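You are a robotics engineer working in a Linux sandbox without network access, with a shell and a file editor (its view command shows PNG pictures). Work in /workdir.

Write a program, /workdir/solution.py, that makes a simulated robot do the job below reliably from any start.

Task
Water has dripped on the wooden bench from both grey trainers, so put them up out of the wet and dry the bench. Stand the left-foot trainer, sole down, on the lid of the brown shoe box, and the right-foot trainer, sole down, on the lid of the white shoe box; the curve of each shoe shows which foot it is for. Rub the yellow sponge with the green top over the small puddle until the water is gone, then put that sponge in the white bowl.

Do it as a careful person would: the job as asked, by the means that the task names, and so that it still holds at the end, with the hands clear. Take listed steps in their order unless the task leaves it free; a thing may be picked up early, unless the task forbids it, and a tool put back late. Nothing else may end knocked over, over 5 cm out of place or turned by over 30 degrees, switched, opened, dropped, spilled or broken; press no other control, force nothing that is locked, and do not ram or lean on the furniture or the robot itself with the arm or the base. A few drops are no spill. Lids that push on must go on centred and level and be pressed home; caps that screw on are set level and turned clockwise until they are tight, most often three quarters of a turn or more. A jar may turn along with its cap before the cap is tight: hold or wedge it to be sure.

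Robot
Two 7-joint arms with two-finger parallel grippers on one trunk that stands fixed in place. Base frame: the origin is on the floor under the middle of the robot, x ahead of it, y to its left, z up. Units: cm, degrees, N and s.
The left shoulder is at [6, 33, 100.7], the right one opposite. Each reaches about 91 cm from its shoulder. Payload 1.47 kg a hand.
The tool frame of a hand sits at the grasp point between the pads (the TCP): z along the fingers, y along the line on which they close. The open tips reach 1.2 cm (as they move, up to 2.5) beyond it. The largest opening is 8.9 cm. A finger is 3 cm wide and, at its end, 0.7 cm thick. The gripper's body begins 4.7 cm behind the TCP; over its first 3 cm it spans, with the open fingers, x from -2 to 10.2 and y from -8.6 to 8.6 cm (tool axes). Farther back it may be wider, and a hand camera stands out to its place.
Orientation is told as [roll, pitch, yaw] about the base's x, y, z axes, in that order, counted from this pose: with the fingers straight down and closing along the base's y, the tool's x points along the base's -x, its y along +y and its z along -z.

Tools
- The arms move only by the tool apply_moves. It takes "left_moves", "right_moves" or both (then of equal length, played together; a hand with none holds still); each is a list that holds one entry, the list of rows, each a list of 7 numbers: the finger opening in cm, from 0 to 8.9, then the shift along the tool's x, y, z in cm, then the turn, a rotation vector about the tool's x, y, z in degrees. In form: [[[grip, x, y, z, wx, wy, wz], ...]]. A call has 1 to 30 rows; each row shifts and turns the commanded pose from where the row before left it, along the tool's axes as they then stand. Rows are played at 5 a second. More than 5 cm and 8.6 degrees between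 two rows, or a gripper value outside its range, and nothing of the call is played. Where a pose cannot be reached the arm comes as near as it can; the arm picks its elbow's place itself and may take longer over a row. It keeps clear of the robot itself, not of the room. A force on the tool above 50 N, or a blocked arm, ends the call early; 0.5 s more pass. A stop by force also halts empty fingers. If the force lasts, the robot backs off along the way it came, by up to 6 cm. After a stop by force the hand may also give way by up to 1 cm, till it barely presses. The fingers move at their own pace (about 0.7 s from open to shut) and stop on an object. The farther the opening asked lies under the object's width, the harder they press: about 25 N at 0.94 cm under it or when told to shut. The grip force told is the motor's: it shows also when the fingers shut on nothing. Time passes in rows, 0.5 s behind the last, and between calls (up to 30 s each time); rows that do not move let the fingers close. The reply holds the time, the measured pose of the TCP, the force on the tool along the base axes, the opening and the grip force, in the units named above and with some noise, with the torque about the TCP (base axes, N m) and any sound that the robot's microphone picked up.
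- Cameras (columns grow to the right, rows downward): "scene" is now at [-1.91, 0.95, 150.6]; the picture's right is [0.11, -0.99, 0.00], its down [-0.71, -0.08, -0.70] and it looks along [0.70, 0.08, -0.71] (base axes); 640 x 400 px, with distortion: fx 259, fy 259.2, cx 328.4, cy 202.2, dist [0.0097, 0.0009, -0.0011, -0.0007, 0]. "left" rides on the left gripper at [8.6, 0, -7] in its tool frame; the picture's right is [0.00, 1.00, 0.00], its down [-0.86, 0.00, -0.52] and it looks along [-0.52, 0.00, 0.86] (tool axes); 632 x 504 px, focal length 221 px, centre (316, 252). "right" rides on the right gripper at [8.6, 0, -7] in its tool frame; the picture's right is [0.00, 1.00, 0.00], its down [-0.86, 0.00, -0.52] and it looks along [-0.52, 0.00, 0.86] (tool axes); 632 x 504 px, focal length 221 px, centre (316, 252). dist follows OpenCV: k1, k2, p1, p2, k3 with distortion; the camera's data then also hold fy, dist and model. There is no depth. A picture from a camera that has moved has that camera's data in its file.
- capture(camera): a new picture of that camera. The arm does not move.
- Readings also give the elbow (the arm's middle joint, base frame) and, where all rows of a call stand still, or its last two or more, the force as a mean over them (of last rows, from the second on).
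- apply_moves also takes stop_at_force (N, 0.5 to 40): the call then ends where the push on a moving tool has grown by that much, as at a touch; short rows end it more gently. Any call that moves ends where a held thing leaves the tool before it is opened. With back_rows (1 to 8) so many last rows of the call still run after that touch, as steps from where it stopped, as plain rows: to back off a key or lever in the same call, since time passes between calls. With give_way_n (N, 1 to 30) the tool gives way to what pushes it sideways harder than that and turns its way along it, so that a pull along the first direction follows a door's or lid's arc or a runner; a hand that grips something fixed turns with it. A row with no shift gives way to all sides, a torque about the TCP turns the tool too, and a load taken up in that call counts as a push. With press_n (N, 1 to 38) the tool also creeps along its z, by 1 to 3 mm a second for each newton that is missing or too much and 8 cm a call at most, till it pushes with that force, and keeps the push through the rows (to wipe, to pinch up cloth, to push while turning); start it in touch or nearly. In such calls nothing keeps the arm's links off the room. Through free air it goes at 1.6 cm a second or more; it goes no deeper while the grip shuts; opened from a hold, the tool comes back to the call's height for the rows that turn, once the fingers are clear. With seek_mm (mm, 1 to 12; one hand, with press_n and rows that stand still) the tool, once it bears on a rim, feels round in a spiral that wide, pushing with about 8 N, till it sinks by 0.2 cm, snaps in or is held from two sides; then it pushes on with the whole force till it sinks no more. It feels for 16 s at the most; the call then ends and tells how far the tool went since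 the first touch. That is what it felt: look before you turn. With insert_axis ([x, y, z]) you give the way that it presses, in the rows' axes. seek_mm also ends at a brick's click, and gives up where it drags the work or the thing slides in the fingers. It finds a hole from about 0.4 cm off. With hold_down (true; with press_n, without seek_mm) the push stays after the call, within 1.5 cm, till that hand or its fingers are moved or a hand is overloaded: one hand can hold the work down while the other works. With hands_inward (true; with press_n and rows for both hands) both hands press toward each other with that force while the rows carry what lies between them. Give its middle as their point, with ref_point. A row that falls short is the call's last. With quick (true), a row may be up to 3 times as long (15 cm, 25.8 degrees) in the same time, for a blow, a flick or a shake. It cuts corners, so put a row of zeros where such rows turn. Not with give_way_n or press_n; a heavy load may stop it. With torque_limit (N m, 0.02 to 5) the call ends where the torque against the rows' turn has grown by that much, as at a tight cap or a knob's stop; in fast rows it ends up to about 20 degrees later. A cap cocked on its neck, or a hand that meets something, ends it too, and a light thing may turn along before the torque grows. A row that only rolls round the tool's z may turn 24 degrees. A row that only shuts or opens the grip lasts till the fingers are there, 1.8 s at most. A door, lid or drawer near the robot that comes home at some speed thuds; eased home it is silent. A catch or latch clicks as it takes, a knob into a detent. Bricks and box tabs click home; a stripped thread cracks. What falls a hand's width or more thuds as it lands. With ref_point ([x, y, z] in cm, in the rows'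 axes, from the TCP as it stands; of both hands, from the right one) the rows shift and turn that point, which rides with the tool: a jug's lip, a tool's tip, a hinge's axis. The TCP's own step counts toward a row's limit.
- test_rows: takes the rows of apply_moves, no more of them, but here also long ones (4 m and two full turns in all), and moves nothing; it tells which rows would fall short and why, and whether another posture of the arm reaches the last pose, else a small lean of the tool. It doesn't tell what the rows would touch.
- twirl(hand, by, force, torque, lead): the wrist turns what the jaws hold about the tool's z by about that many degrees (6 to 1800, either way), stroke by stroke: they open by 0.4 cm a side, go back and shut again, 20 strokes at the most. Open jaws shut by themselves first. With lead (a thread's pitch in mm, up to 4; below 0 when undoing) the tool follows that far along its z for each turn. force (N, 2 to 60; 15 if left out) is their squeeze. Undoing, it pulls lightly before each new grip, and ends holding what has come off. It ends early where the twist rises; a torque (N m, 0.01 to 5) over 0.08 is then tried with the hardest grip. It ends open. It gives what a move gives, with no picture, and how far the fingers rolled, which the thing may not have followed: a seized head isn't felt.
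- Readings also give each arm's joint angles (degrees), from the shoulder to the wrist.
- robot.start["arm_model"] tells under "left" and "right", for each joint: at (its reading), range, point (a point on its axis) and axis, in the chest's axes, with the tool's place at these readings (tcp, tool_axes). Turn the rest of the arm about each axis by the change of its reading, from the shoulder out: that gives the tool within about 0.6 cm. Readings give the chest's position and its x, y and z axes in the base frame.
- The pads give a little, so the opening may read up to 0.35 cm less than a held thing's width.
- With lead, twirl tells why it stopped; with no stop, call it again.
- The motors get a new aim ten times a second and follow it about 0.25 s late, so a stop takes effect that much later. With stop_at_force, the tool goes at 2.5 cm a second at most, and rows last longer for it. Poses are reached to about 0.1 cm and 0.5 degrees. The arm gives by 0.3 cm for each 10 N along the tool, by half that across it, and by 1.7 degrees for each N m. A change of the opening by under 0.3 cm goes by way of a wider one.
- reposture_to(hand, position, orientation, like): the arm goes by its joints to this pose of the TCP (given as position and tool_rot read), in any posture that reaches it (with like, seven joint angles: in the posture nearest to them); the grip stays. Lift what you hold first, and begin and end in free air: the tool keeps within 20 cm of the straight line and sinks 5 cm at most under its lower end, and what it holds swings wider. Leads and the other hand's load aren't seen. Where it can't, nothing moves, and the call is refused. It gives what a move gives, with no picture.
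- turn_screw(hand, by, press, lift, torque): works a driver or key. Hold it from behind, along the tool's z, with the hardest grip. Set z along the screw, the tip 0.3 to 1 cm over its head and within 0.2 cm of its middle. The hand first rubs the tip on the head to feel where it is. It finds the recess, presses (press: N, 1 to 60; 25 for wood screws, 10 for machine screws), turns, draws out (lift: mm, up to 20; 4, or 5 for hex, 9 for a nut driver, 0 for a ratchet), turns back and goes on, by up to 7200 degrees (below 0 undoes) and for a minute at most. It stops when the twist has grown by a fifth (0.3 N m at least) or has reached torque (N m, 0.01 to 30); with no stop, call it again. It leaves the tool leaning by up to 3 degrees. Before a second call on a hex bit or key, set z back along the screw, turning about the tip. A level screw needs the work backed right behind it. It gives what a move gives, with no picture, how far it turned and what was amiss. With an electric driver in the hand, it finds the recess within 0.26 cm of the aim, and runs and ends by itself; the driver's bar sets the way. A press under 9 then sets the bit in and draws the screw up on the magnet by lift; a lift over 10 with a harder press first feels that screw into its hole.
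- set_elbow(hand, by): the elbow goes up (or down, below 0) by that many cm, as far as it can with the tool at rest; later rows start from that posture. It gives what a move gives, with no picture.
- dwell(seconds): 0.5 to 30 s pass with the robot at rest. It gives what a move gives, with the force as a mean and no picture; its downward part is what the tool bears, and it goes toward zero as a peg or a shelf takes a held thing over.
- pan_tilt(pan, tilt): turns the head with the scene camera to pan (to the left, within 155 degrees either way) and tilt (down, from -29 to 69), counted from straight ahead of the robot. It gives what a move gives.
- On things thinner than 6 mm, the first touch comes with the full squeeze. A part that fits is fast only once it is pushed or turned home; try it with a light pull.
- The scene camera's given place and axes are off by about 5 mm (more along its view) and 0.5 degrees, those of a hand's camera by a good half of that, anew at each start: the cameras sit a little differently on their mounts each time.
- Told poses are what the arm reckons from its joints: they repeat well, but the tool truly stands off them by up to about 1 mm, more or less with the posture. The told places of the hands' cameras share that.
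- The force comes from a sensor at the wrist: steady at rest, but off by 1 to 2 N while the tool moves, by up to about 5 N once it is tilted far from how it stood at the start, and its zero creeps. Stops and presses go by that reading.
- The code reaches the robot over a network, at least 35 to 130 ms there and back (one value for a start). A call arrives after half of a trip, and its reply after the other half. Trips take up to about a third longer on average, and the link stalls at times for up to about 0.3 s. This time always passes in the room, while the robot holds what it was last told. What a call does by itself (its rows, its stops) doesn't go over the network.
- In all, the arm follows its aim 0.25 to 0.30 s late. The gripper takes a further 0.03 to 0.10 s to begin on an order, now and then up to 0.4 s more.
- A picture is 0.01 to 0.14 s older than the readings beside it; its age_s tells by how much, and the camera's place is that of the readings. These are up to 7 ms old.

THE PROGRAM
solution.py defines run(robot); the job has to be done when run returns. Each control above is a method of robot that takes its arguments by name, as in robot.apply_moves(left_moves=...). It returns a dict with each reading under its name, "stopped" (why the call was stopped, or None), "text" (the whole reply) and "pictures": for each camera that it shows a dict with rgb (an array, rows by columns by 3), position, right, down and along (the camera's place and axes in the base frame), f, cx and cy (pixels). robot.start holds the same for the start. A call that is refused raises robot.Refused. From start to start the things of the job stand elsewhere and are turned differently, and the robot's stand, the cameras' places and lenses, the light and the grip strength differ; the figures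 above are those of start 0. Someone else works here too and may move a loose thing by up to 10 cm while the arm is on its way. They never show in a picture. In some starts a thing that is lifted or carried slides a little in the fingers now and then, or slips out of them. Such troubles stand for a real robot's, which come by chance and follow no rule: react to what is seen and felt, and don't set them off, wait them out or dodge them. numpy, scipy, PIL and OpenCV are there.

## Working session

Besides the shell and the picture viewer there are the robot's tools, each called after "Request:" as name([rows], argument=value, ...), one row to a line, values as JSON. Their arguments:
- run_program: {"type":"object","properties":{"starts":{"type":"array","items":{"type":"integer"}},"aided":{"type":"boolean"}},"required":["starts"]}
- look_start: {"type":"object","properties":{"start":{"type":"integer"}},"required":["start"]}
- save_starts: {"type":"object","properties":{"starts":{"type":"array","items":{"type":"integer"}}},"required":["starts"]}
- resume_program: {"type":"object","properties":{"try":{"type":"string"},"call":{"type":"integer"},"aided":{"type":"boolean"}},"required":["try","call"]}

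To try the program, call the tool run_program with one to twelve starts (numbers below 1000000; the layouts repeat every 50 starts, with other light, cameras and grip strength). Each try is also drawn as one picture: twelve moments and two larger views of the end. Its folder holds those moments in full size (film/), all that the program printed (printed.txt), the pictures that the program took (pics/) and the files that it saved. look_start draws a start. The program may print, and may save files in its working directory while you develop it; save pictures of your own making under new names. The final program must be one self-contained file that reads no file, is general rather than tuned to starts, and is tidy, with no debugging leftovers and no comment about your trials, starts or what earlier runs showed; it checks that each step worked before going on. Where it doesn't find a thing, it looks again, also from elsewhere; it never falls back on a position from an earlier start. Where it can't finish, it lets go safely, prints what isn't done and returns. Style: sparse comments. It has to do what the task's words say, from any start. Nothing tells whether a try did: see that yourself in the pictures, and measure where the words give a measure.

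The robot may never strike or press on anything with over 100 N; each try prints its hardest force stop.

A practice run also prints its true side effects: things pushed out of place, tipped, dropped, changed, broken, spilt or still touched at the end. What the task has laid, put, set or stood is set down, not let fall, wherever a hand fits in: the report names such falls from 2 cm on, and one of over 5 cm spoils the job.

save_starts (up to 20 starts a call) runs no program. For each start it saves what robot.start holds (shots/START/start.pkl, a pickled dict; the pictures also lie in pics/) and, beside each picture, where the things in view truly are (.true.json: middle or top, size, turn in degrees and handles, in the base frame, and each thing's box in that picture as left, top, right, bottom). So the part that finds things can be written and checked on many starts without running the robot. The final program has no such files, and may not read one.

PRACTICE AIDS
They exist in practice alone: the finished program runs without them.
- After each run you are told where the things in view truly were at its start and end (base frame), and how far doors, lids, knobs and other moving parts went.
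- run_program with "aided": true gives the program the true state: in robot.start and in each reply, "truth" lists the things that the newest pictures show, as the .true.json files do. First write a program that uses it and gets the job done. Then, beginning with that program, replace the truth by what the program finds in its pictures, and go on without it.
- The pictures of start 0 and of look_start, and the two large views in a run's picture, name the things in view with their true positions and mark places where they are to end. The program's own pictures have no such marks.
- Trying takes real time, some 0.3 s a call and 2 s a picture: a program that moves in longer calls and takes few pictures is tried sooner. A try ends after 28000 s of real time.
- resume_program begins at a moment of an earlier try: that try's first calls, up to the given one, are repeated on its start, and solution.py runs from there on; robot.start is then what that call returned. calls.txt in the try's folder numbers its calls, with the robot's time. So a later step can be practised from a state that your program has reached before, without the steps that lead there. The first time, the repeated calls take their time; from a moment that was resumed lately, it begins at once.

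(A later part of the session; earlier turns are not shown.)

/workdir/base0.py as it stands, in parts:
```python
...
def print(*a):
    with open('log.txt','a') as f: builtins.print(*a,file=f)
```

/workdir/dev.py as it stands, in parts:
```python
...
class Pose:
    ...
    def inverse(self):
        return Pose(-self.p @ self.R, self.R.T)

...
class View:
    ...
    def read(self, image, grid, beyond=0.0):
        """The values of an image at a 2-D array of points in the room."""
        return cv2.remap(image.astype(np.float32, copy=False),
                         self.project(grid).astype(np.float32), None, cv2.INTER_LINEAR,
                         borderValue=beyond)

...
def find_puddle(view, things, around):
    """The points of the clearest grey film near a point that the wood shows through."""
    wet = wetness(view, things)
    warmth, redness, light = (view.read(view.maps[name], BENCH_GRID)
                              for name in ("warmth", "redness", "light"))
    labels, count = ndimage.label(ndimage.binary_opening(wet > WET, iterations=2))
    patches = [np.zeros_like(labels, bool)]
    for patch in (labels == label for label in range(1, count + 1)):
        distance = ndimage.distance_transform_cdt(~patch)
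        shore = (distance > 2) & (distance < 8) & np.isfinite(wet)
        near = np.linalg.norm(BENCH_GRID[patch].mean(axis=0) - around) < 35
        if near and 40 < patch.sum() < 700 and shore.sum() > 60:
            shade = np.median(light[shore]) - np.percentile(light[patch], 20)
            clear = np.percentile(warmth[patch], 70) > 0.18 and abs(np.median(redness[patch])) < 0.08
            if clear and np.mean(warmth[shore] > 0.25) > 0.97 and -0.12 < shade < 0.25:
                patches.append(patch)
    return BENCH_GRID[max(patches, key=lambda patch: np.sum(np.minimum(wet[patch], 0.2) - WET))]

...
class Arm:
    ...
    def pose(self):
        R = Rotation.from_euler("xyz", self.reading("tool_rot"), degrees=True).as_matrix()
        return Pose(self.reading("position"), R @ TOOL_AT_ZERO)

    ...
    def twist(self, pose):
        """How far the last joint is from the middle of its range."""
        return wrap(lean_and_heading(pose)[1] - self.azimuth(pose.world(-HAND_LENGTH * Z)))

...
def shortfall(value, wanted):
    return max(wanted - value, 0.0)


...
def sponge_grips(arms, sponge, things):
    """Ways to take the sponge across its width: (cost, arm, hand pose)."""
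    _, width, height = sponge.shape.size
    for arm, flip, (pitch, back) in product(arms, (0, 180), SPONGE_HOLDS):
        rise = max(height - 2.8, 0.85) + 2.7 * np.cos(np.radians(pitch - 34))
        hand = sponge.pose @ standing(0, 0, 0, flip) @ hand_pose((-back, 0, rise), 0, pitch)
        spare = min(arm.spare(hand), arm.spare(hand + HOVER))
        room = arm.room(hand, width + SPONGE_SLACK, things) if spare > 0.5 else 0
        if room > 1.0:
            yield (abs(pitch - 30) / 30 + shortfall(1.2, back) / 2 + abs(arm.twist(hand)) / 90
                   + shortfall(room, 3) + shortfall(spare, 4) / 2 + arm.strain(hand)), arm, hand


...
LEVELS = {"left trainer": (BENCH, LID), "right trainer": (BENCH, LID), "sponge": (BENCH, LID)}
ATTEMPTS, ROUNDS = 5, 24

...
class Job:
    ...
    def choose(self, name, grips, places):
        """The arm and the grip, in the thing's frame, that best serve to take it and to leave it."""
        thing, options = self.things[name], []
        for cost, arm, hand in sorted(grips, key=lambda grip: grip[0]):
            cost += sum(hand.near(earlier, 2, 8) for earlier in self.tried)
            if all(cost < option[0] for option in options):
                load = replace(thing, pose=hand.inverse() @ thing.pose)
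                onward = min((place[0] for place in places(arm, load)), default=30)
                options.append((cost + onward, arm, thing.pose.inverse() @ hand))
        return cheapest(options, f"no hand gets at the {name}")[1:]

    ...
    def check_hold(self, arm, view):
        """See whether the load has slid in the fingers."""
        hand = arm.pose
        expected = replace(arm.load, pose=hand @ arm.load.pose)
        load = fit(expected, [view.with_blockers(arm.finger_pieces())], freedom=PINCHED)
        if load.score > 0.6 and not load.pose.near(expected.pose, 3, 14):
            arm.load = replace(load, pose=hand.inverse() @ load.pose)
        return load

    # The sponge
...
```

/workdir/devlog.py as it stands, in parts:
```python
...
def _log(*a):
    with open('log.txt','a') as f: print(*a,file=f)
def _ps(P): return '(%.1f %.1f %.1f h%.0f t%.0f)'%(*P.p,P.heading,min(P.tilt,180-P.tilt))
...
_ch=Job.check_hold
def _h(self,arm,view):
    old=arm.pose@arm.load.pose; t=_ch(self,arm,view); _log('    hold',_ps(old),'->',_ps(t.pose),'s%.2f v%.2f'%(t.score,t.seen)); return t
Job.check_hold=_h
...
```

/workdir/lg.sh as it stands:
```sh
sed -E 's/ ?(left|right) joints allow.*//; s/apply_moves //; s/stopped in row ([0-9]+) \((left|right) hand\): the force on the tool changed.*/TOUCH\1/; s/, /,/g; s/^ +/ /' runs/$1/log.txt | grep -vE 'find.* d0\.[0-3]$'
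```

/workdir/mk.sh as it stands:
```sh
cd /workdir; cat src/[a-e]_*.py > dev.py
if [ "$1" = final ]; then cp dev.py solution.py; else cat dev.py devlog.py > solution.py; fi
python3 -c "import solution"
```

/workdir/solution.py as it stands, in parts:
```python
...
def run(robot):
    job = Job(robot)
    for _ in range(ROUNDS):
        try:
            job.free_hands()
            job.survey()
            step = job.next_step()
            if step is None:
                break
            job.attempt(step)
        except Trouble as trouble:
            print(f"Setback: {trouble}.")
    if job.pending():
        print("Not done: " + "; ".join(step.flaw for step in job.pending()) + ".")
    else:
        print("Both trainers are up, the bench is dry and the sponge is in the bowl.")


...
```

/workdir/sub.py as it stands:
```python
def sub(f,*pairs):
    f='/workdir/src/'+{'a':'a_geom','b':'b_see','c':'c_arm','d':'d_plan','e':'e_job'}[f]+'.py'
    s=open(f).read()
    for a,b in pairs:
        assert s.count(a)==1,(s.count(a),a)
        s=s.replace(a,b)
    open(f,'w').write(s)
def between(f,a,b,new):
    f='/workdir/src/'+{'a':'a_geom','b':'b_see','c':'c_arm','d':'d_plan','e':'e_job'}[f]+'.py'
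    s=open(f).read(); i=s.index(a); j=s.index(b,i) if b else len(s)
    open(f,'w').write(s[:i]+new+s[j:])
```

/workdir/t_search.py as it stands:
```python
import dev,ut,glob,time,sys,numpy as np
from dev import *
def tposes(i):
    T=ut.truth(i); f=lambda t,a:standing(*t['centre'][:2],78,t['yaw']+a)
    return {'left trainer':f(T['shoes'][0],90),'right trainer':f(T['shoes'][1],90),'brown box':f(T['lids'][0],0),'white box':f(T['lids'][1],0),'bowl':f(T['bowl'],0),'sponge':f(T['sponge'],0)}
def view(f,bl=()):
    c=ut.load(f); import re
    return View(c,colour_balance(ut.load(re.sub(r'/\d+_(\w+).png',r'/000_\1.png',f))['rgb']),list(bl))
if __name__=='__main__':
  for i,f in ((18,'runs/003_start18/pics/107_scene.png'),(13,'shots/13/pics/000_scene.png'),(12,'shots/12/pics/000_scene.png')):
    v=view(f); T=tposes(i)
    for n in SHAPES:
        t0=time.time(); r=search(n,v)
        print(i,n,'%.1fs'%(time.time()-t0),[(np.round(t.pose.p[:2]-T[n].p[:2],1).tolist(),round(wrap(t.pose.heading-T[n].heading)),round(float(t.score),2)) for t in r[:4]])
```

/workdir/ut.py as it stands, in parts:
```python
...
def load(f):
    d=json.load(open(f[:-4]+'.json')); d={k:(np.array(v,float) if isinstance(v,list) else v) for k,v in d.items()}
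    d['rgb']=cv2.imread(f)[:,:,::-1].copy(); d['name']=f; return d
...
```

```bash
cd /workdir && cp -r src src_020 && python - <<'E'
from sub import *
sub('d',("""            yield (abs(pitch - 30) / 30 + shortfall(1.2, back) / 2 + abs(arm.twist(hand)) / 90
""","""            yield (abs(pitch - 30) / 30 + shortfall(1.2, back) / 2 + (arm.twist(hand) / 75) ** 2
"""))
sub('e',("""            arm.load = replace(load, pose=hand.inverse() @ load.pose)
        return load
""","""            arm.load = replace(load, pose=hand.inverse() @ load.pose)
"""),
('''        """The arm and the grip, in the thing's frame, that best serve to take it and to leave it."""''',
 '''        """The arm and the grip, in the thing's frame, that best serve to take and to leave it."""'''),
("ATTEMPTS, ROUNDS = 5, 24","ATTEMPTS, ROUNDS = 5, 28"))
sub('b',("""            clear = np.percentile(warmth[patch], 70) > 0.18 and abs(np.median(redness[patch])) < 0.08
""","""            tint = abs(np.median(redness[patch]))
            clear = np.percentile(warmth[patch], 70) > 0.18 and tint < 0.08
"""))
s=open('devlog.py').read()
s=s.replace("""old=arm.pose@arm.load.pose; t=_ch(self,arm,view); _log('    hold',_ps(old),'->',_ps(t.pose),'s%.2f v%.2f'%(t.score,t.seen)); return t""",
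"""old=arm.load; _ch(self,arm,view)
    if arm.load is not old: _log('    SLID',_ps(arm.pose@old.pose),'->',_ps(arm.pose@arm.load.pose),'s%.2f'%arm.load.score)""")
open('devlog.py','w').write(s)
E
sh mk.sh; awk 'length>100{print FILENAME": "FNR}' dev.py; python -m pyflakes dev.py 2>&1 | head; python - <<'E'
import ast,re,collections
src=open('/workdir/dev.py').read(); t=ast.parse(src)
words=collections.Counter(re.findall(r'[A-Za-z_]\w*',src))
names=set()
for n in ast.walk(t):
    if isinstance(n,(ast.FunctionDef,ast.ClassDef)): names.add(n.name)
    elif isinstance(n,ast.Name) and isinstance(n.ctx,ast.Store): names.add(n.id)
    elif isinstance(n,ast.Attribute) and isinstance(n.ctx,ast.Store): names.add(n.attr)
    elif isinstance(n,ast.alias): names.add(n.asname or n.name)
print([n for n in names if words[n]<2])
for f in ast.walk(t):
    if isinstance(f,ast.FunctionDef):
        st={n.id for n in ast.walk(f) if isinstance(n,ast.Name) and isinstance(n.ctx,ast.Store)}|{a.arg for a in f.args.args}
        ld={n.id for n in ast.walk(f) if isinstance(n,ast.Name) and isinstance(n.ctx,ast.Load)}
        if st-ld-{'_','self'}: print(f.name,st-ld)
E
time python dry.py '[0]' 2>&1 | cut -c1-150 | head -40
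```

```text
python3.13: No module named pyflakes
['run', '__matmul__', '__add__', '__sub__']
0 7  
   r dry_bench/wipe/travel spare 6.1 room 3.9 load 0.8 bend 24 -> [ 43. -13.  95.] h-27 x1
0 10  
   l dry_bench/take_sponge/pick spare 13.1 room 3.0 load 99.0 bend 6 -> [44. 10. 86.] h-5 x1
   l dry_bench/take_sponge/pick/feel spare 13.1 room 5.4 load 99.0 bend -1 -> [44. 10. 82.] h-5 x1
   l dry_bench/take_sponge/pick/take spare 14.2 room 5.4 load 99.0 bend -1 -> [44. 10. 82.] h-5 x1
   l dry_bench/wipe/travel spare 6.2 room 5.6 load 2.6 bend 2 -> [21. 14. 95.] h15 x1
0 13  
   r survey/park spare -0.2 room 25.6 load 99.0 bend 24 -> [ 31. -52. 120.] h-46 x1
   l dry_bench/take_sponge/draw_out_sponge spare 4.5 room 0.9 load 99.0 bend 24 -> [ 51. -22.  84.] h-0 x1
0 15  
   r dry_bench/wipe/travel spare 15.5 room 3.5 load 1.2 bend 18 -> [ 44. -16.  94.] h-9 x1
real	0m38.508s
user	0m38.493s
sys	0m0.130s
```

```bash
cd /workdir && python - <<'E'
from sub import *
sub('d',("""            yield (abs(pitch - 30) / 30 + shortfall(1.2, back) / 2 + (arm.twist(hand) / 75) ** 2
""","""            yield (abs(pitch - 30) / 30 + shortfall(1.2, back) / 2 + (arm.twist(hand) / 95) ** 2
"""))
E
sh mk.sh; python dry.py '[0]' 2>&1 | cut -c1-150 | head -40; sh lg.sh 019_start210 | sed -n '38,70p' | cut -c1-120
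```

```text
0 7  
   r dry_bench/wipe/travel spare 6.1 room 3.9 load 0.8 bend 24 -> [ 43. -13.  95.] h-27 x1
0 10  
   l dry_bench/take_sponge/pick spare 13.1 room 3.0 load 99.0 bend 6 -> [44. 10. 86.] h-5 x1
   l dry_bench/take_sponge/pick/feel spare 13.1 room 5.4 load 99.0 bend -1 -> [44. 10. 82.] h-5 x1
   l dry_bench/take_sponge/pick/take spare 14.2 room 5.4 load 99.0 bend -1 -> [44. 10. 82.] h-5 x1
   l dry_bench/wipe/travel spare 6.2 room 5.6 load 2.6 bend 2 -> [21. 14. 95.] h15 x1
0 13  
   r survey/park spare -0.2 room 25.6 load 99.0 bend 24 -> [ 31. -52. 120.] h-46 x1
   l dry_bench/take_sponge/draw_out_sponge spare 4.5 room 0.9 load 99.0 bend 24 -> [ 51. -22.  84.] h-0 x1
0 15  
   r dry_bench/wipe/travel spare 15.5 room 3.5 load 1.2 bend 18 -> [ 44. -16.  94.] h-9 x1
#26 55.1s right n17 (22.9 -23.8 84.5 h-87 t31) F[0.9,-0.1,0.1] o5.01/0.1 
#27 56.2s right n1 (22.9 -23.8 84.5 h-86 t31) F[1.1,0.5,0.1] o1.2/25.4 
#28 58.6s right n9 (22.9 -23.8 102.5 h-87 t31) F[1.0,0.0,-2.7] o1.15/25.6 
#29 58.6s right 
 hold (27.1 -30.7 96.5 h-92 t7) -> (26.9 -29.9 96.5 h-84 t13) s0.62 v0.47
#30 64.2s right n24 (48.8 -28.8 103.6 h100 t34) F[-1.3,0.8,-2.8] o1.09/26.0 
#31 64.2s right 
 hold (45.0 -22.1 97.1 h90 t0) -> (45.3 -21.8 97.6 h90 t2) s0.66 v0.47
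 find white box  (62.7 -22.5 78.0 h90 t0) s0.95 v0.50 d0.8
#32 66.5s right n8 (66.4 -29.1 99.9 h100 t34) F[-0.7,1.0,-2.9] o1.09/26.4 
#33 66.5s scene 
 find white box  (62.4 -22.2 78.0 h90 t0) s0.99 v0.61 d0.4
#34 69.1s right n12 (66.4 -29.1 96.5 h100 t34) F[-1.3,0.7,-1.6] o1.12/26.1 TOUCH10
#35 70.3s right n1 (66.4 -29.1 96.5 h100 t34) F[-1.0,0.7,0.1] o4.96/0.1 
#36 73.5s right n13 (64.6 -31.9 104.4 h100 t34) F[-1.1,0.8,-0.3] o4.96/0.1 
#37 79.8s right n28 (29.0 -56.0 119.8 h-75 t0) F[0.4,0.2,-0.2] o8.85/0.0 
#38 79.8s scene 
 find right trainer  (62.2 -22.1 90.0 h87 t0) s0.62 v0.96 d0.6
#39 85.9s left n19 (44.1 10.1 96.6 h-3 t33) F[-0.6,0.5,0.3] o8.2/0.1 
#40 85.9s left 
 find sponge  (47.1 9.6 78.0 h175 t0) s0.91 v1.00 d0.4
#41 88.1s left n5 (44.4 9.8 86.0 h-5 t33) F[-0.5,0.3,0.3] o8.2/0.0 
#42 88.1s left 
#43 91.3s left n10 (44.4 9.8 81.5 h-5 t33) F[-0.6,0.4,0.2] o8.2/0.0 
#44 92.5s left n1 (44.4 9.8 81.7 h-5 t33) F[-1.7,0.6,3.7] o4.79/6.1 
#45 96.7s left n18 (21.1 14.8 94.6 h16 t33) F[-0.4,0.6,0.3] o4.76/4.3 
#46 96.7s left 
#47 96.7s scene 
 water 174 [35.1  3.9 78. ] of 184 [35.2  4.3 78. ]
#48 98.9s left n7 (34.0 -2.9 84.7 h15 t33) F[-0.8,0.7,0.1] o4.76/4.2 
#49 101.0s left n9 (34.1 -2.8 82.0 h16 t33) F[-0.4,0.5,2.0] o4.79/5.2 TOUCH8
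#50 107.6s left n30 (32.3 4.2 81.4 h15 t33) F[-1.1,3.5,5.0] o4.79/5.6 
#51 109.0s left n4 (34.1 -2.5 81.5 h15 t33) F[-1.1,3.6,4.7] o4.79/5.7 
```

```bash
cd /workdir && diff -r src src_020; cat src_020/[a-e]_*.py > dev.py; echo "--- older source, layout 10"; python dry.py '[0]' '[10]' 2>&1 | cut -c1-150; sh mk.sh; cat runs/019_start210/printed.txt | head; python - <<'E'
import pickle
s,R=pickle.load(open('/workdir/runs/019_start210/rec.pkl','rb'))
for i,(c,k,r) in enumerate(R,1):
    if i>38 and 'left_moves' in k: print(i,r['left_joint angles'],r['left_position'])
E
```

```text
diff -r src/b_see.py src_020/b_see.py
286,287c286
<             tint = abs(np.median(redness[patch]))
<             clear = np.percentile(warmth[patch], 70) > 0.18 and tint < 0.08
---
>             clear = np.percentile(warmth[patch], 70) > 0.18 and abs(np.median(redness[patch])) < 0.08
diff -r src/d_plan.py src_020/d_plan.py
83c83
<             yield (abs(pitch - 30) / 30 + shortfall(1.2, back) / 2 + (arm.twist(hand) / 95) ** 2
---
>             yield (abs(pitch - 30) / 30 + shortfall(1.2, back) / 2 + abs(arm.twist(hand)) / 90
diff -r src/e_job.py src_020/e_job.py
5c5
< ATTEMPTS, ROUNDS = 5, 28
---
> ATTEMPTS, ROUNDS = 5, 24
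161c161
<         """The arm and the grip, in the thing's frame, that best serve to take and to leave it."""
---
>         """The arm and the grip, in the thing's frame, that best serve to take it and to leave it."""
266a267
>         return load
--- older source, layout 10
0 10  
   l dry_bench/take_sponge/pick spare 13.1 room 3.0 load 99.0 bend 6 -> [44. 10. 86.] h-5 x1
   l dry_bench/take_sponge/pick/feel spare 13.1 room 5.4 load 99.0 bend -1 -> [44. 10. 82.] h-5 x1
   l dry_bench/take_sponge/pick/take spare 14.2 room 5.4 load 99.0 bend -1 -> [44. 10. 82.] h-5 x1
   l dry_bench/wipe/travel spare 6.2 room 5.6 load 2.6 bend 2 -> [21. 14. 95.] h15 x1
Both trainers are up, the bench is dry and the sponge is in the bowl.
39 [30.1, -20.2, 4.7, 147.8, -33.7, 27.7, 58.4] [44.09, 10.13, 96.61]
41 [16.2, -3.7, 13.0, 148.4, -70.9, 13.0, 91.3] [44.37, 9.83, 86.04]
43 [15.8, 5.2, 12.9, 144.5, -91.8, 13.6, 111.2] [44.38, 9.79, 81.53]
44 [15.7, 4.9, 12.9, 144.6, -91.7, 13.5, 111.1] [44.4, 9.8, 81.7]
45 [46.4, -61.8, 32.0, 167.5, -5.2, 64.1, 82.2] [21.14, 14.78, 94.57]
48 [2.2, 14.4, 63.5, 133.4, -61.4, 53.5, 124.1] [33.98, -2.85, 84.69]
49 [6.7, 19.7, 58.8, 133.3, -68.4, 54.4, 130.0] [34.12, -2.75, 81.98]
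50 [-6.1, 1.9, 65.6, 148.2, -61.2, 39.4, 126.5] [32.32, 4.16, 81.41]
51 [5.9, 21.1, 59.7, 133.4, -69.7, 55.4, 130.9] [34.1, -2.49, 81.49]
52 [45.4, -63.1, 33.1, 168.1, -3.3, 63.1, 80.4] [21.19, 14.63, 94.46]
55 [32.5, 7.5, -12.5, 104.0, 2.1, 37.1, -1.3] [65.07, 10.93, 106.84]
57 [25.7, 55.5, -9.4, 53.7, 11.3, 39.3, -4.8] [82.15, 3.91, 92.5]
59 [24.6, 67.7, -8.6, 45.1, 10.9, 35.8, -4.3] [83.73, 3.49, 84.15]
60 [24.6, 67.7, -8.6, 45.2, 11.0, 35.7, -4.3] [83.74, 3.5, 84.09]
61 [26.2, 41.4, -9.9, 54.1, 8.1, 53.0, -3.2] [78.45, 5.4, 106.93]
63 [14.1, -33.0, -35.8, 100.0, -19.1, 106.9, 52.1] [29.01, 56.13, 119.79]
```

```bash
cd /workdir && python - <<'E'
from sub import *
sub('e',("""        except Trouble as trouble:
            print(f"Setback""","""        except Exception as trouble:  # whatever fails, the next round frees the hands first
            print(f"Setback"""))
E
sh mk.sh final; wc -l solution.py; tail -22 solution.py; grep -n "#" solution.py | grep -v -- "-----"
```

```text
1396 solution.py
        self.release(arm)
        out = over_rim(hand, depth)
        arm.move(out, arm.raised(out), pace=2.5)
        self.follow("sponge", arm.look, self.rig.overview)


def run(robot):
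    job = Job(robot)
    for _ in range(ROUNDS):
        try:
            job.free_hands()
            job.survey()
            step = job.next_step()
            if step is None:
                break
            job.attempt(step)
        except Exception as trouble:  # whatever fails, the next round frees the hands first
            print(f"Setback: {trouble}.")
    if job.pending():
        print("Not done: " + "; ".join(step.flaw for step in job.pending()) + ".")
    else:
        print("Both trainers are up, the bench is dry and the sponge is in the bowl.")
24:# Cross-sections of a trainer from heel to toe:
25:# place, half width on the inner and on the outer side, sole, top, half width at the top.
41:# Edge of the dark collar from heel to tongue: place, half width, height.
415:# Ways a thing may move, of the shifts along and the turns about its own x, y and z.
838:# Slant of the hand, and how far behind its middle the sponge is held.
1028:    # Looking
1153:    # Taking and leaving
1218:    # The trainers
1267:    # The sponge
1272:        # Otherwise the sponge is set down in the open, to be gripped for a longer reach.
1391:        except Exception as trouble:  # whatever fails, the next round frees the hands first
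```

Request:
run_program(starts=[20,21,22,23,24,25,26,27,28,29])

```text
start 20: the program ran to its end; ended at 169 s after 79 calls; force stops 0; side effects: none; picture: runs/021_start20/film.png
truly, at the start (base frame, cm): trainer middle [48.7, 30.4, 83.8], turned -32.0 degrees; box lid middle [77.0, 26.0, 88.2], turned -90.0 degrees; trainer middle [49.7, -55.4, 83.8], turned 163.0 degrees; box lid middle [77.0, -28.0, 88.2], turned -90.0 degrees; sponge middle [61.4, -2.5, 79.6]; serving bowl middle [80.0, -1.0, 82.0], turned -90.0 degrees; shoelace middle [49.6, 31.7, 84.9]
truly, at the end (base frame, cm): trainer middle [77.9, 25.6, 95.7], turned -176.0 degrees; box lid middle [77.0, 26.0, 88.1], turned -90.0 degrees; trainer middle [75.8, -28.1, 95.8], turned -1.0 degrees; box lid middle [77.0, -28.0, 88.2], turned -90.0 degrees; sponge middle [79.8, -0.7, 81.2]; serving bowl middle [80.0, -1.0, 82.0], turned -90.0 degrees
truly, parts that move: middle drawer of the bench slides from 0 (shut) to 360 (open) mm: 0 at the start, 0 to 0 on the way, 0 at the end; left drawer of the bench slides from 0 (shut) to 360 (open) mm: 0 at the start, 0 to 0 on the way, 0 at the end; spray bottle trigger turns from 0 (shut) to 20 (open) degrees: -0 at the start, -0 to -0 on the way, -0 at the end; right drawer of the bench slides from 0 (shut) to 360 (open) mm: 0 at the start, 0 to 0 on the way, 0 at the end
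Both trainers are up, the bench is dry and the sponge is in the bowl.

start 21: the program ran to its end; ended at 160 s after 73 calls; force stops 0; side effects: none; picture: runs/021_start21/film.png
truly, at the start (base frame, cm): trainer middle [48.9, 27.1, 83.8], turned 0.0 degrees; box lid middle [77.0, 21.0, 88.2], turned -90.0 degrees; trainer middle [55.5, -37.2, 83.8], turned -172.0 degrees; box lid middle [77.0, -33.0, 88.2], turned -90.0 degrees; sponge middle [62.0, 6.6, 79.6]; serving bowl middle [80.0, -6.0, 82.0], turned -90.0 degrees; shoelace middle [49.0, 28.8, 84.9]
truly, at the end (base frame, cm): trainer middle [77.0, 21.4, 95.7], turned -180.0 degrees; box lid middle [77.0, 21.0, 88.1], turned -90.0 degrees; trainer middle [77.0, -33.5, 95.9], turned -10.0 degrees; box lid middle [77.0, -33.0, 88.2], turned -90.0 degrees; sponge middle [80.1, -6.1, 81.2]; serving bowl middle [80.0, -6.0, 82.0], turned -90.0 degrees
truly, parts that move: middle drawer of the bench slides from 0 (shut) to 360 (open) mm: 0 at the start, 0 to 0 on the way, 0 at the end; left drawer of the bench slides from 0 (shut) to 360 (open) mm: 0 at the start, 0 to 0 on the way, 0 at the end; spray bottle trigger turns from 0 (shut) to 20 (open) degrees: -0 at the start, -0 to -0 on the way, -0 at the end; right drawer of the bench slides from 0 (shut) to 360 (open) mm: 0 at the start, 0 to 0 on the way, 0 at the end
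Both trainers are up, the bench is dry and the sponge is in the bowl.

start 22: the program ran to its end; ended at 147 s after 64 calls; force stops 0; side effects: none; picture: runs/021_start22/film.png
truly, at the start (base frame, cm): trainer middle [50.4, 30.7, 83.8], turned 12.0 degrees; box lid middle [77.0, 21.0, 88.2], turned -90.0 degrees; trainer middle [45.8, -49.6, 83.8], turned 178.0 degrees; box lid middle [77.0, -33.0, 88.2], turned -90.0 degrees; sponge middle [62.2, -10.4, 79.6]; serving bowl middle [80.0, -6.0, 82.0], turned -90.0 degrees; shoelace middle [50.1, 32.3, 84.9]
truly, at the end (base frame, cm): trainer middle [76.6, 21.5, 95.7], turned -179.0 degrees; box lid middle [77.0, 21.0, 88.1], turned -90.0 degrees; trainer middle [77.1, -33.5, 95.7], turned -10.0 degrees; box lid middle [77.0, -33.0, 88.1], turned -90.0 degrees; sponge middle [80.0, -5.8, 81.2]; serving bowl middle [80.0, -6.0, 82.0], turned -90.0 degrees
truly, parts that move: middle drawer of the bench slides from 0 (shut) to 360 (open) mm: 0 at the start, 0 to 0 on the way, 0 at the end; left drawer of the bench slides from 0 (shut) to 360 (open) mm: 0 at the start, 0 to 0 on the way, 0 at the end; spray bottle trigger turns from 0 (shut) to 20 (open) degrees: -0 at the start, -0 to -0 on the way, -0 at the end; right drawer of the bench slides from 0 (shut) to 360 (open) mm: 0 at the start, 0 to 0 on the way, 0 at the end
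Both trainers are up, the bench is dry and the sponge is in the bowl.

start 23: the program ran to its end; ended at 221 s after 96 calls; force stops 0; side effects: none; picture: runs/021_start23/film.png
truly, at the start (base frame, cm): trainer middle [48.5, 31.9, 83.8], turned -31.0 degrees; box lid middle [77.0, 26.0, 88.2], turned -90.0 degrees; trainer middle [46.6, -40.1, 83.8], turned 111.0 degrees; box lid middle [77.0, -28.0, 88.2], turned -90.0 degrees; sponge middle [64.0, -1.0, 79.6]; serving bowl middle [80.0, -1.0, 82.0], turned -90.0 degrees; shoelace middle [49.4, 33.3, 84.9]; shoelace middle [41.8, -42.5, 83.7]
truly, at the end (base frame, cm): trainer middle [76.2, 26.4, 95.7], turned -180.0 degrees; box lid middle [77.0, 26.0, 88.1], turned -90.0 degrees; trainer middle [77.4, -28.9, 96.0], turned -15.0 degrees; box lid middle [77.0, -28.0, 88.2], turned -90.0 degrees; sponge middle [80.2, -1.0, 81.2]; serving bowl middle [80.0, -1.0, 82.0], turned -90.0 degrees
truly, parts that move: middle drawer of the bench slides from 0 (shut) to 360 (open) mm: 0 at the start, 0 to 0 on the way, 0 at the end; left drawer of the bench slides from 0 (shut) to 360 (open) mm: 0 at the start, 0 to 0 on the way, 0 at the end; spray bottle trigger turns from 0 (shut) to 20 (open) degrees: -0 at the start, -0 to -0 on the way, -0 at the end; right drawer of the bench slides from 0 (shut) to 360 (open) mm: 0 at the start, 0 to 0 on the way, 0 at the end
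Setback: the right trainer does not come to rest on the lid.
Both trainers are up, the bench is dry and the sponge is in the bowl.

start 24: the program ran to its end; ended at 173 s after 86 calls; force stops 0; side effects: none; picture: runs/021_start24/film.png
truly, at the start (base frame, cm): trainer middle [31.1, 41.9, 83.8], turned -11.0 degrees; box lid middle [62.0, 31.0, 88.2], turned -90.0 degrees; trainer middle [25.4, -35.2, 83.8], turned -176.0 degrees; box lid middle [62.0, -23.0, 88.2], turned -90.0 degrees; sponge middle [45.1, -13.8, 79.6]; serving bowl middle [83.2, 5.6, 82.0], turned 178.0 degrees; shoelace middle [26.2, -40.5, 83.8]; shoelace middle [31.5, 43.5, 84.9]
truly, at the end (base frame, cm): trainer middle [61.4, 31.2, 95.7], turned 176.0 degrees; box lid middle [62.0, 31.0, 88.1], turned -90.0 degrees; trainer middle [25.4, -35.2, 83.8], turned -176.0 degrees; box lid middle [62.0, -23.0, 88.2], turned -90.0 degrees; sponge middle [83.2, 5.6, 81.2]; serving bowl middle [83.2, 5.6, 82.0], turned 178.0 degrees; shoelace middle [26.2, -40.5, 83.8]; nail brush middle [35.0, 75.0, 79.7], turned -90.0 degrees
truly, parts that move: left drawer of the bench slides from 0 (shut) to 360 (open) mm: 0 at the start, 0 to 0 on the way, 0 at the end; middle drawer of the bench slides from 0 (shut) to 360 (open) mm: 0 at the start, 0 to 0 on the way, 0 at the end; spray bottle trigger turns from 0 (shut) to 20 (open) degrees: -0 at the start, -0 to -0 on the way, -0 at the end; right drawer of the bench slides from 0 (shut) to 360 (open) mm: 0 at the start, 0 to 0 on the way, 0 at the end
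Setback: the right trainer is out of sight.
Setback: the right trainer is out of sight.
Setback: the right trainer is out of sight.
Setback: the right trainer is out of sight.
Setback: the right trainer is out of sight.
Not done: the right trainer is not on the white box.

start 25: the program ran to its end; ended at 155 s after 70 calls; force stops 0; side effects: none; picture: runs/021_start25/film.png
truly, at the start (base frame, cm): trainer middle [46.6, 38.9, 83.8], turned 55.0 degrees; box lid middle [77.0, 26.0, 88.2], turned -90.0 degrees; trainer middle [45.0, -40.5, 83.8], turned 171.0 degrees; box lid middle [77.0, -28.0, 88.2], turned -90.0 degrees; sponge middle [60.0, -12.0, 79.6]; serving bowl middle [80.0, -1.0, 82.0], turned -90.0 degrees
truly, at the end (base frame, cm): trainer middle [76.0, 25.9, 95.7], turned -179.0 degrees; box lid middle [77.0, 26.0, 88.1], turned -90.0 degrees; trainer middle [77.8, -28.6, 95.7], turned -9.0 degrees; box lid middle [77.0, -28.0, 88.1], turned -90.0 degrees; sponge middle [79.9, -1.3, 81.2]; serving bowl middle [80.0, -1.0, 82.0], turned -90.0 degrees
truly, parts that move: left drawer of the bench slides from 0 (shut) to 360 (open) mm: 0 at the start, 0 to 0 on the way, 0 at the end; middle drawer of the bench slides from 0 (shut) to 360 (open) mm: 0 at the start, 0 to 0 on the way, 0 at the end; spray bottle trigger turns from 0 (shut) to 20 (open) degrees: -0 at the start, -0 to -0 on the way, -0 at the end; right drawer of the bench slides from 0 (shut) to 360 (open) mm: 0 at the start, 0 to 0 on the way, 0 at the end
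Both trainers are up, the bench is dry and the sponge is in the bowl.

start 26: the program ran to its end; ended at 146 s after 64 calls; force stops 0; side effects: none; picture: runs/021_start26/film.png
truly, at the start (base frame, cm): trainer middle [50.3, 40.3, 83.8], turned 23.0 degrees; box lid middle [77.0, 26.0, 88.2], turned -90.0 degrees; trainer middle [50.9, -47.8, 83.8], turned 178.0 degrees; box lid middle [77.0, -28.0, 88.2], turned -90.0 degrees; sponge middle [59.8, 1.9, 79.6]; serving bowl middle [80.0, -1.0, 82.0], turned -90.0 degrees; shoelace middle [49.7, 41.9, 84.9]
truly, at the end (base frame, cm): trainer middle [76.0, 26.3, 95.7], turned 180.0 degrees; box lid middle [77.0, 26.0, 88.1], turned -90.0 degrees; trainer middle [77.6, -28.4, 95.9], turned -9.0 degrees; box lid middle [77.0, -28.0, 88.2], turned -90.0 degrees; sponge middle [79.9, -1.1, 81.2]; serving bowl middle [80.0, -1.0, 82.0], turned -90.0 degrees
truly, parts that move: left drawer of the bench slides from 0 (shut) to 360 (open) mm: 0 at the start, 0 to 0 on the way, 0 at the end; middle drawer of the bench slides from 0 (shut) to 360 (open) mm: 0 at the start, 0 to 0 on the way, 0 at the end; spray bottle trigger turns from 0 (shut) to 20 (open) degrees: -0 at the start, -0 to -0 on the way, -0 at the end; right drawer of the bench slides from 0 (shut) to 360 (open) mm: 0 at the start, 0 to 0 on the way, 0 at the end
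Both trainers are up, the bench is dry and the sponge is in the bowl.

start 27: the program ran to its end; ended at 140 s after 64 calls; force stops 0; side effects: none; picture: runs/021_start27/film.png
truly, at the start (base frame, cm): trainer middle [33.6, 41.9, 83.8], turned 39.0 degrees; box lid middle [62.0, 31.0, 88.2], turned -90.0 degrees; trainer middle [30.9, -36.4, 83.8], turned 175.0 degrees; box lid middle [62.0, -23.0, 88.2], turned -90.0 degrees; sponge middle [44.9, -7.2, 79.6]; serving bowl middle [85.4, 7.7, 82.0], turned 163.0 degrees; shoelace middle [30.8, -41.7, 83.9]; shoelace middle [32.6, 43.2, 84.9]; shoe box middle [62.0, -23.0, 83.8], turned -90.0 degrees
truly, at the end (base frame, cm): trainer middle [61.9, 31.5, 95.7], turned -178.0 degrees; box lid middle [62.0, 31.0, 88.1], turned -90.0 degrees; trainer middle [62.7, -23.3, 95.7], turned -1.0 degrees; box lid middle [62.0, -23.0, 88.1], turned -90.0 degrees; sponge middle [84.4, 8.0, 81.2]; serving bowl middle [85.4, 7.7, 82.0], turned 163.0 degrees; nail brush middle [35.0, 75.0, 79.7], turned -90.0 degrees
truly, parts that move: left drawer of the bench slides from 0 (shut) to 360 (open) mm: 0 at the start, 0 to 0 on the way, 0 at the end; middle drawer of the bench slides from 0 (shut) to 360 (open) mm: 0 at the start, 0 to 0 on the way, 0 at the end; spray bottle trigger turns from 0 (shut) to 20 (open) degrees: -0 at the start, -0 to -0 on the way, -0 at the end; right drawer of the bench slides from 0 (shut) to 360 (open) mm: 0 at the start, 0 to 0 on the way, 0 at the end
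Both trainers are up, the bench is dry and the sponge is in the bowl.

start 28: the program ran to its end; ended at 145 s after 64 calls; force stops 0; side effects: none; picture: runs/021_start28/film.png
truly, at the start (base frame, cm): trainer middle [47.8, 33.2, 83.8], turned -25.0 degrees; box lid middle [77.0, 21.0, 88.2], turned -90.0 degrees; trainer middle [48.9, -39.2, 83.8], turned 180.0 degrees; box lid middle [77.0, -33.0, 88.2], turned -90.0 degrees; sponge middle [62.1, -8.8, 79.6]; serving bowl middle [80.0, -6.0, 82.0], turned -90.0 degrees; shoelace middle [48.5, 34.6, 84.9]; shoelace middle [49.2, -44.4, 83.9]
truly, at the end (base frame, cm): trainer middle [76.9, 21.6, 95.7], turned -175.0 degrees; box lid middle [77.0, 21.1, 88.1], turned -90.0 degrees; trainer middle [77.6, -32.8, 96.0], turned -10.0 degrees; box lid middle [77.0, -33.0, 88.2], turned -90.0 degrees; sponge middle [80.1, -5.7, 81.2]; serving bowl middle [80.0, -6.0, 82.0], turned -90.0 degrees
truly, parts that move: left drawer of the bench slides from 0 (shut) to 360 (open) mm: 0 at the start, 0 to 0 on the way, 0 at the end; middle drawer of the bench slides from 0 (shut) to 360 (open) mm: 0 at the start, 0 to 0 on the way, 0 at the end; spray bottle trigger turns from 0 (shut) to 20 (open) degrees: -0 at the start, -0 to -0 on the way, -0 at the end; right drawer of the bench slides from 0 (shut) to 360 (open) mm: 0 at the start, 0 to 0 on the way, 0 at the end
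Both trainers are up, the bench is dry and the sponge is in the bowl.

start 29: the program ran to its end; ended at 146 s after 64 calls; force stops 0; side effects: none; picture: runs/021_start29/film.png
truly, at the start (base frame, cm): trainer middle [56.7, 36.9, 83.8], turned 0.0 degrees; box lid middle [77.0, 31.0, 88.2], turned -90.0 degrees; trainer middle [50.0, -50.9, 83.8], turned -169.0 degrees; box lid middle [77.0, -23.0, 88.2], turned -90.0 degrees; sponge middle [60.2, 5.8, 79.6]; serving bowl middle [80.0, 4.0, 82.0], turned -90.0 degrees; shoelace middle [56.8, 38.6, 84.9]
truly, at the end (base frame, cm): trainer middle [77.0, 31.0, 95.7], turned -171.0 degrees; box lid middle [77.0, 31.0, 88.1], turned -90.0 degrees; trainer middle [76.9, -23.0, 95.8], turned -2.0 degrees; box lid middle [77.0, -23.0, 88.2], turned -90.0 degrees; sponge middle [80.2, 3.7, 81.2]; serving bowl middle [80.0, 4.0, 82.0], turned -90.0 degrees
truly, parts that move: middle drawer of the bench slides from 0 (shut) to 360 (open) mm: 0 at the start, 0 to 0 on the way, 0 at the end; left drawer of the bench slides from 0 (shut) to 360 (open) mm: 0 at the start, 0 to 0 on the way, 0 at the end; spray bottle trigger turns from 0 (shut) to 20 (open) degrees: -0 at the start, -0 to -0 on the way, -0 at the end; right drawer of the bench slides from 0 (shut) to 360 (open) mm: 0 at the start, 0 to 0 on the way, 0 at the end
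Both trainers are up, the bench is dry and the sponge is in the bowl.
```

View /workdir/runs/021_start24/film.png

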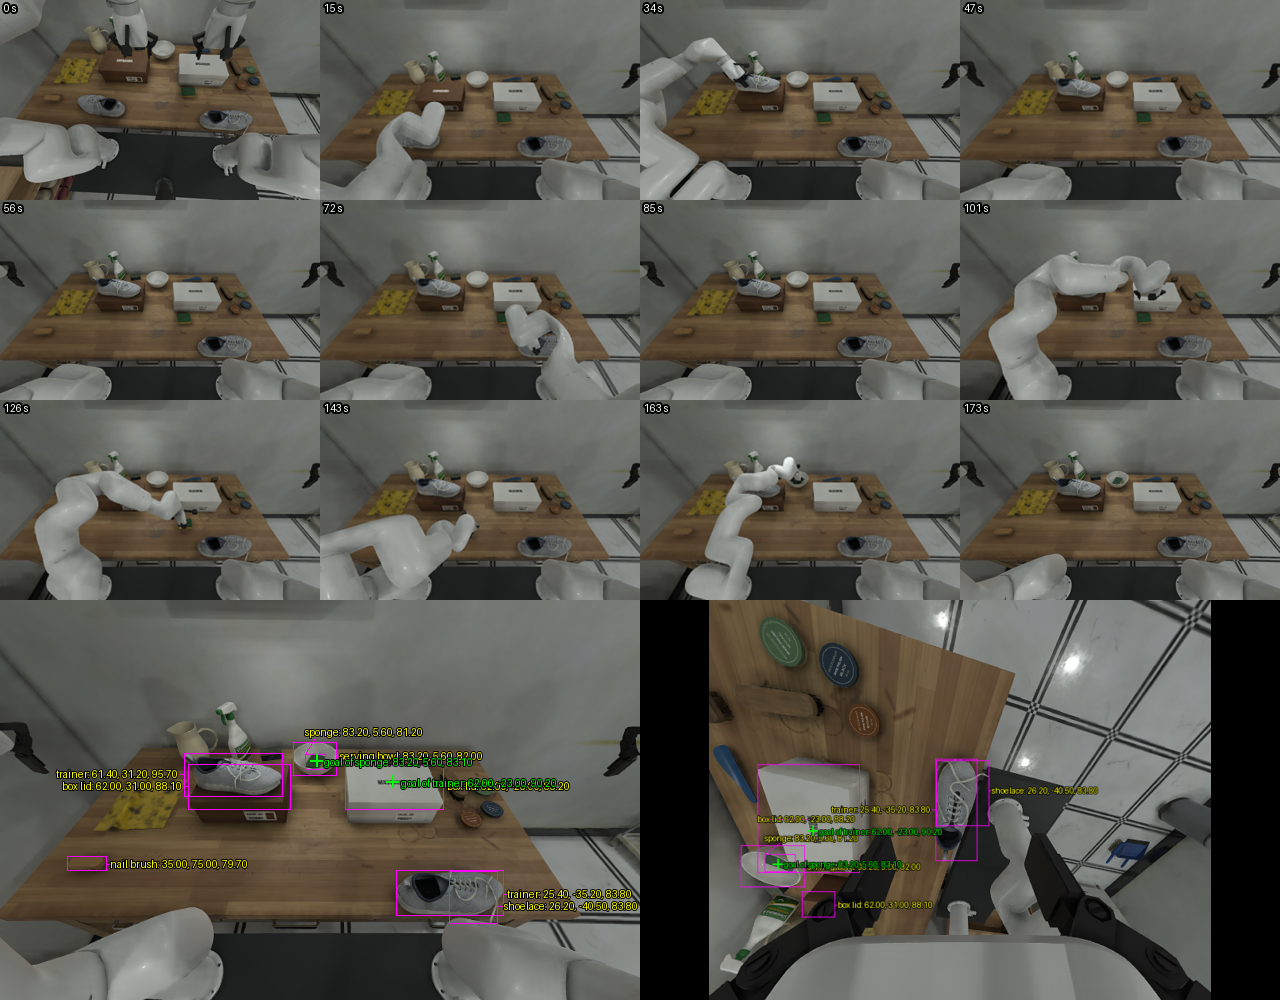

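```bash
cd /workdir && ls runs/021_start24/pics | tr '\n' ' '; echo; cat rp.py; cat runs/021_start24/pics/$(ls runs/021_start24/pics | grep right.json | sed -n 2p)
```

```text
000_left.json 000_left.png 000_right.json 000_right.png 000_scene.json 000_scene.png 005_scene.json 005_scene.png 007_left.json 007_left.png 010_left.json 010_left.png 015_left.json 015_left.png 018_left.json 018_left.png 020_scene.json 020_scene.png 027_scene.json 027_scene.png 029_right.json 029_right.png 032_right.json 032_right.png 034_scene.json 034_scene.png 036_right.json 036_right.png 039_right.json 039_right.png 041_scene.json 041_scene.png 043_right.json 043_right.png 046_right.json 046_right.png 048_scene.json 048_scene.png 050_right.json 050_right.png 053_right.json 053_right.png 055_scene.json 055_scene.png 057_right.json 057_right.png 060_right.json 060_right.png 062_scene.json 062_scene.png 065_left.json 065_left.png 067_left.json 067_left.png 073_left.json 073_left.png 076_left.json 076_left.png 078_left.json 078_left.png 083_left.json 083_left.png 084_scene.json 084_scene.png 092_left.json 092_left.png 093_scene.json 093_scene.png 095_left.json 095_left.png 097_left.json 097_left.png 102_left.json 102_left.png 105_scene.json 105_scene.png 
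import pickle,glob,os,sys,types,numpy as np,cv2,ut,io,contextlib,re
import dev
def _plain(t): return (getattr(t.shape,'outer',0),tuple(t.shape.size),t.shape.outlines[0][1][0],t.pose.p.copy(),t.pose.R.copy())
def _thing(n,d):
    if d[0]: sh=dev.TRAINERS['left' if d[0]>0 else 'right']
    else: sh=min(dev.SHAPES[n or 'sponge'],key=lambda s:np.abs(np.subtract(s.size,d[1])).sum())
    return dev.Thing(sh,dev.Pose(d[3],d[4]))
class Bot:
    class Refused(Exception): pass
    def __init__(s,run):
        st,s.rec=pickle.load(open(f'runs/{run}/rec.pkl','rb')); s.i=0; s.k=0
        s.files=[f for f in sorted(glob.glob(f'runs/{run}/pics/*.png')) if '/000_' not in f]
        s.start=dict(st,pictures={c:ut.load(f'runs/{run}/pics/000_{c}.png') for c in('scene','left','right')})
    def __getattr__(s,n):
        def f(**k):
            c,k0,r=s.rec[s.i]; s.i+=1; assert c==n and k0.get('camera')==k.get('camera'),(c,n)
            if n=='capture': r=dict(r,pictures={k['camera']:ut.load(s.files[s.k])}); s.k+=1
            return r
        return f
def states(run):
    p=f'runs/{run}/states.pkl'; q=f'v/st_{run}.pkl'
    for f in(p,q):
        if os.path.exists(f): return pickle.load(open(f,'rb'))
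    m=types.ModuleType('m'); sys.modules['m']=m; exec(open(f'runs/{run}/solution.py').read().split('# ---- development')[0],m.__dict__)
    bot=Bot(run); S=[]; look=m.Rig.look
    def lk(self,cam): v=look(self,cam); v.tag=(bot.i,bot.k-1,cam); return v
    m.Rig.look=lk
    def snap(job,kind,name,view,anyw=False): S.append(dict(kind=kind,name=name,any=anyw,tag=view.tag,readings={a:b for a,b in job.rig.readings.items() if a not in('pictures','arm_model')},things={n:_plain(t) for n,t in job.things.items()},loads=[a.load and _plain(a.load) for a in job.arms],offset=job.rig.head_offset.copy(),puddle=job.puddle))
    f0,h0=m.Job.find,m.Job.check_hold
    m.Job.find=lambda j,n,v,anywhere=False:(snap(j,'find',n,v,anywhere),f0(j,n,v,anywhere))[1]
    m.Job.check_hold=lambda j,a,v:(snap(j,'hold',a.name,v),h0(j,a,v))[1]
    try:
        with contextlib.redirect_stdout(io.StringIO()): m.run(bot)
    except Exception as e: print(run,'replay ended',bot.i,len(bot.rec),repr(e)[:80])
    pickle.dump(S,open(q,'wb')); return S
_J={}
def setup(run,s):
    if run not in _J: _J.clear(); b=Bot(run); _J[run]=b,dev.Job(b)
    b,job=_J[run]; job.rig.readings.update(s['readings']); job.rig.head_offset=s['offset']; job.puddle=s['puddle']
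    job.things={n:_thing(n,d) for n,d in s['things'].items()}
    for a,l in zip(job.arms,s['loads']): a.load=l and _thing(None,l)
    pic=ut.load(b.files[s['tag'][1]]); return job,job.rig.view(s['tag'][2],pic),pic['rgb'][...,::-1].copy()
def draw(im,v,t,col):
    for pieces,_ in t.shape.outlines: cv2.drawContours(im,cv2.findContours(v.mask([t.pose.world(p) for p in pieces]),0,1)[0],-1,col,1)
def tile(o,cols,w=480,f='v/a.png'):
    o=[cv2.resize(i,(w,int(w*.78)),interpolation=cv2.INTER_AREA) for i in o]; o+=[o[0]*0]*(-len(o)%cols)
    cv2.imwrite(f,np.vstack([np.hstack(o[i:i+cols]) for i in range(0,len(o),cols)]))
def show(run,call,name=None,maps=()):
    s=[s for s in states(run) if s['tag'][0]==call and name in(None,s['name'])][-1]
    job,v,im=setup(run,s); cv2.drawContours(im,cv2.findContours(v.hidden,1,1)[0],-1,(255,120,0),1)
    if s['kind']=='hold': t=job.check_hold(job.arms[s['name']=='right'],v); ok=True
    else:
        ok=job.find(s['name'],v,s['any']); t=job.things.get(s['name'])
        if t and not ok: t=dev.fit(t,[v],job.others(s['name']))
    if t: draw(im,v,t,(0,255,0) if ok else (0,0,255))
    cv2.putText(im,'%s #%d %s %.2f %.2f'%(run[9:],call,s['name'],t.score if t else 0,t.seen if t else 0),(4,22),0,.7,(0,255,255),2)
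    return [im]+[cv2.cvtColor((255*np.clip(v.maps[m],0,1)).astype(np.uint8),cv2.COLOR_GRAY2BGR) for m in maps]
{"position": [23.48, -32.53, 109.78], "right": [-0.982, -0.0673, 0.1767], "down": [-0.0648, 0.9977, 0.0197], "along": [-0.1777, 0.0078, -0.9841], "f": 220.9, "cx": 316.0, "cy": 252.0, "age_s": 0.026}
```

```bash
cd /workdir && python - <<'E'
import cv2,numpy as np
d='runs/021_start24/pics/'
cv2.imwrite('v/a.png',np.hstack([cv2.imread(d+f) for f in('029_right.png','032_right.png')]))
E
sh mk.sh
```

```text
(no output)
```

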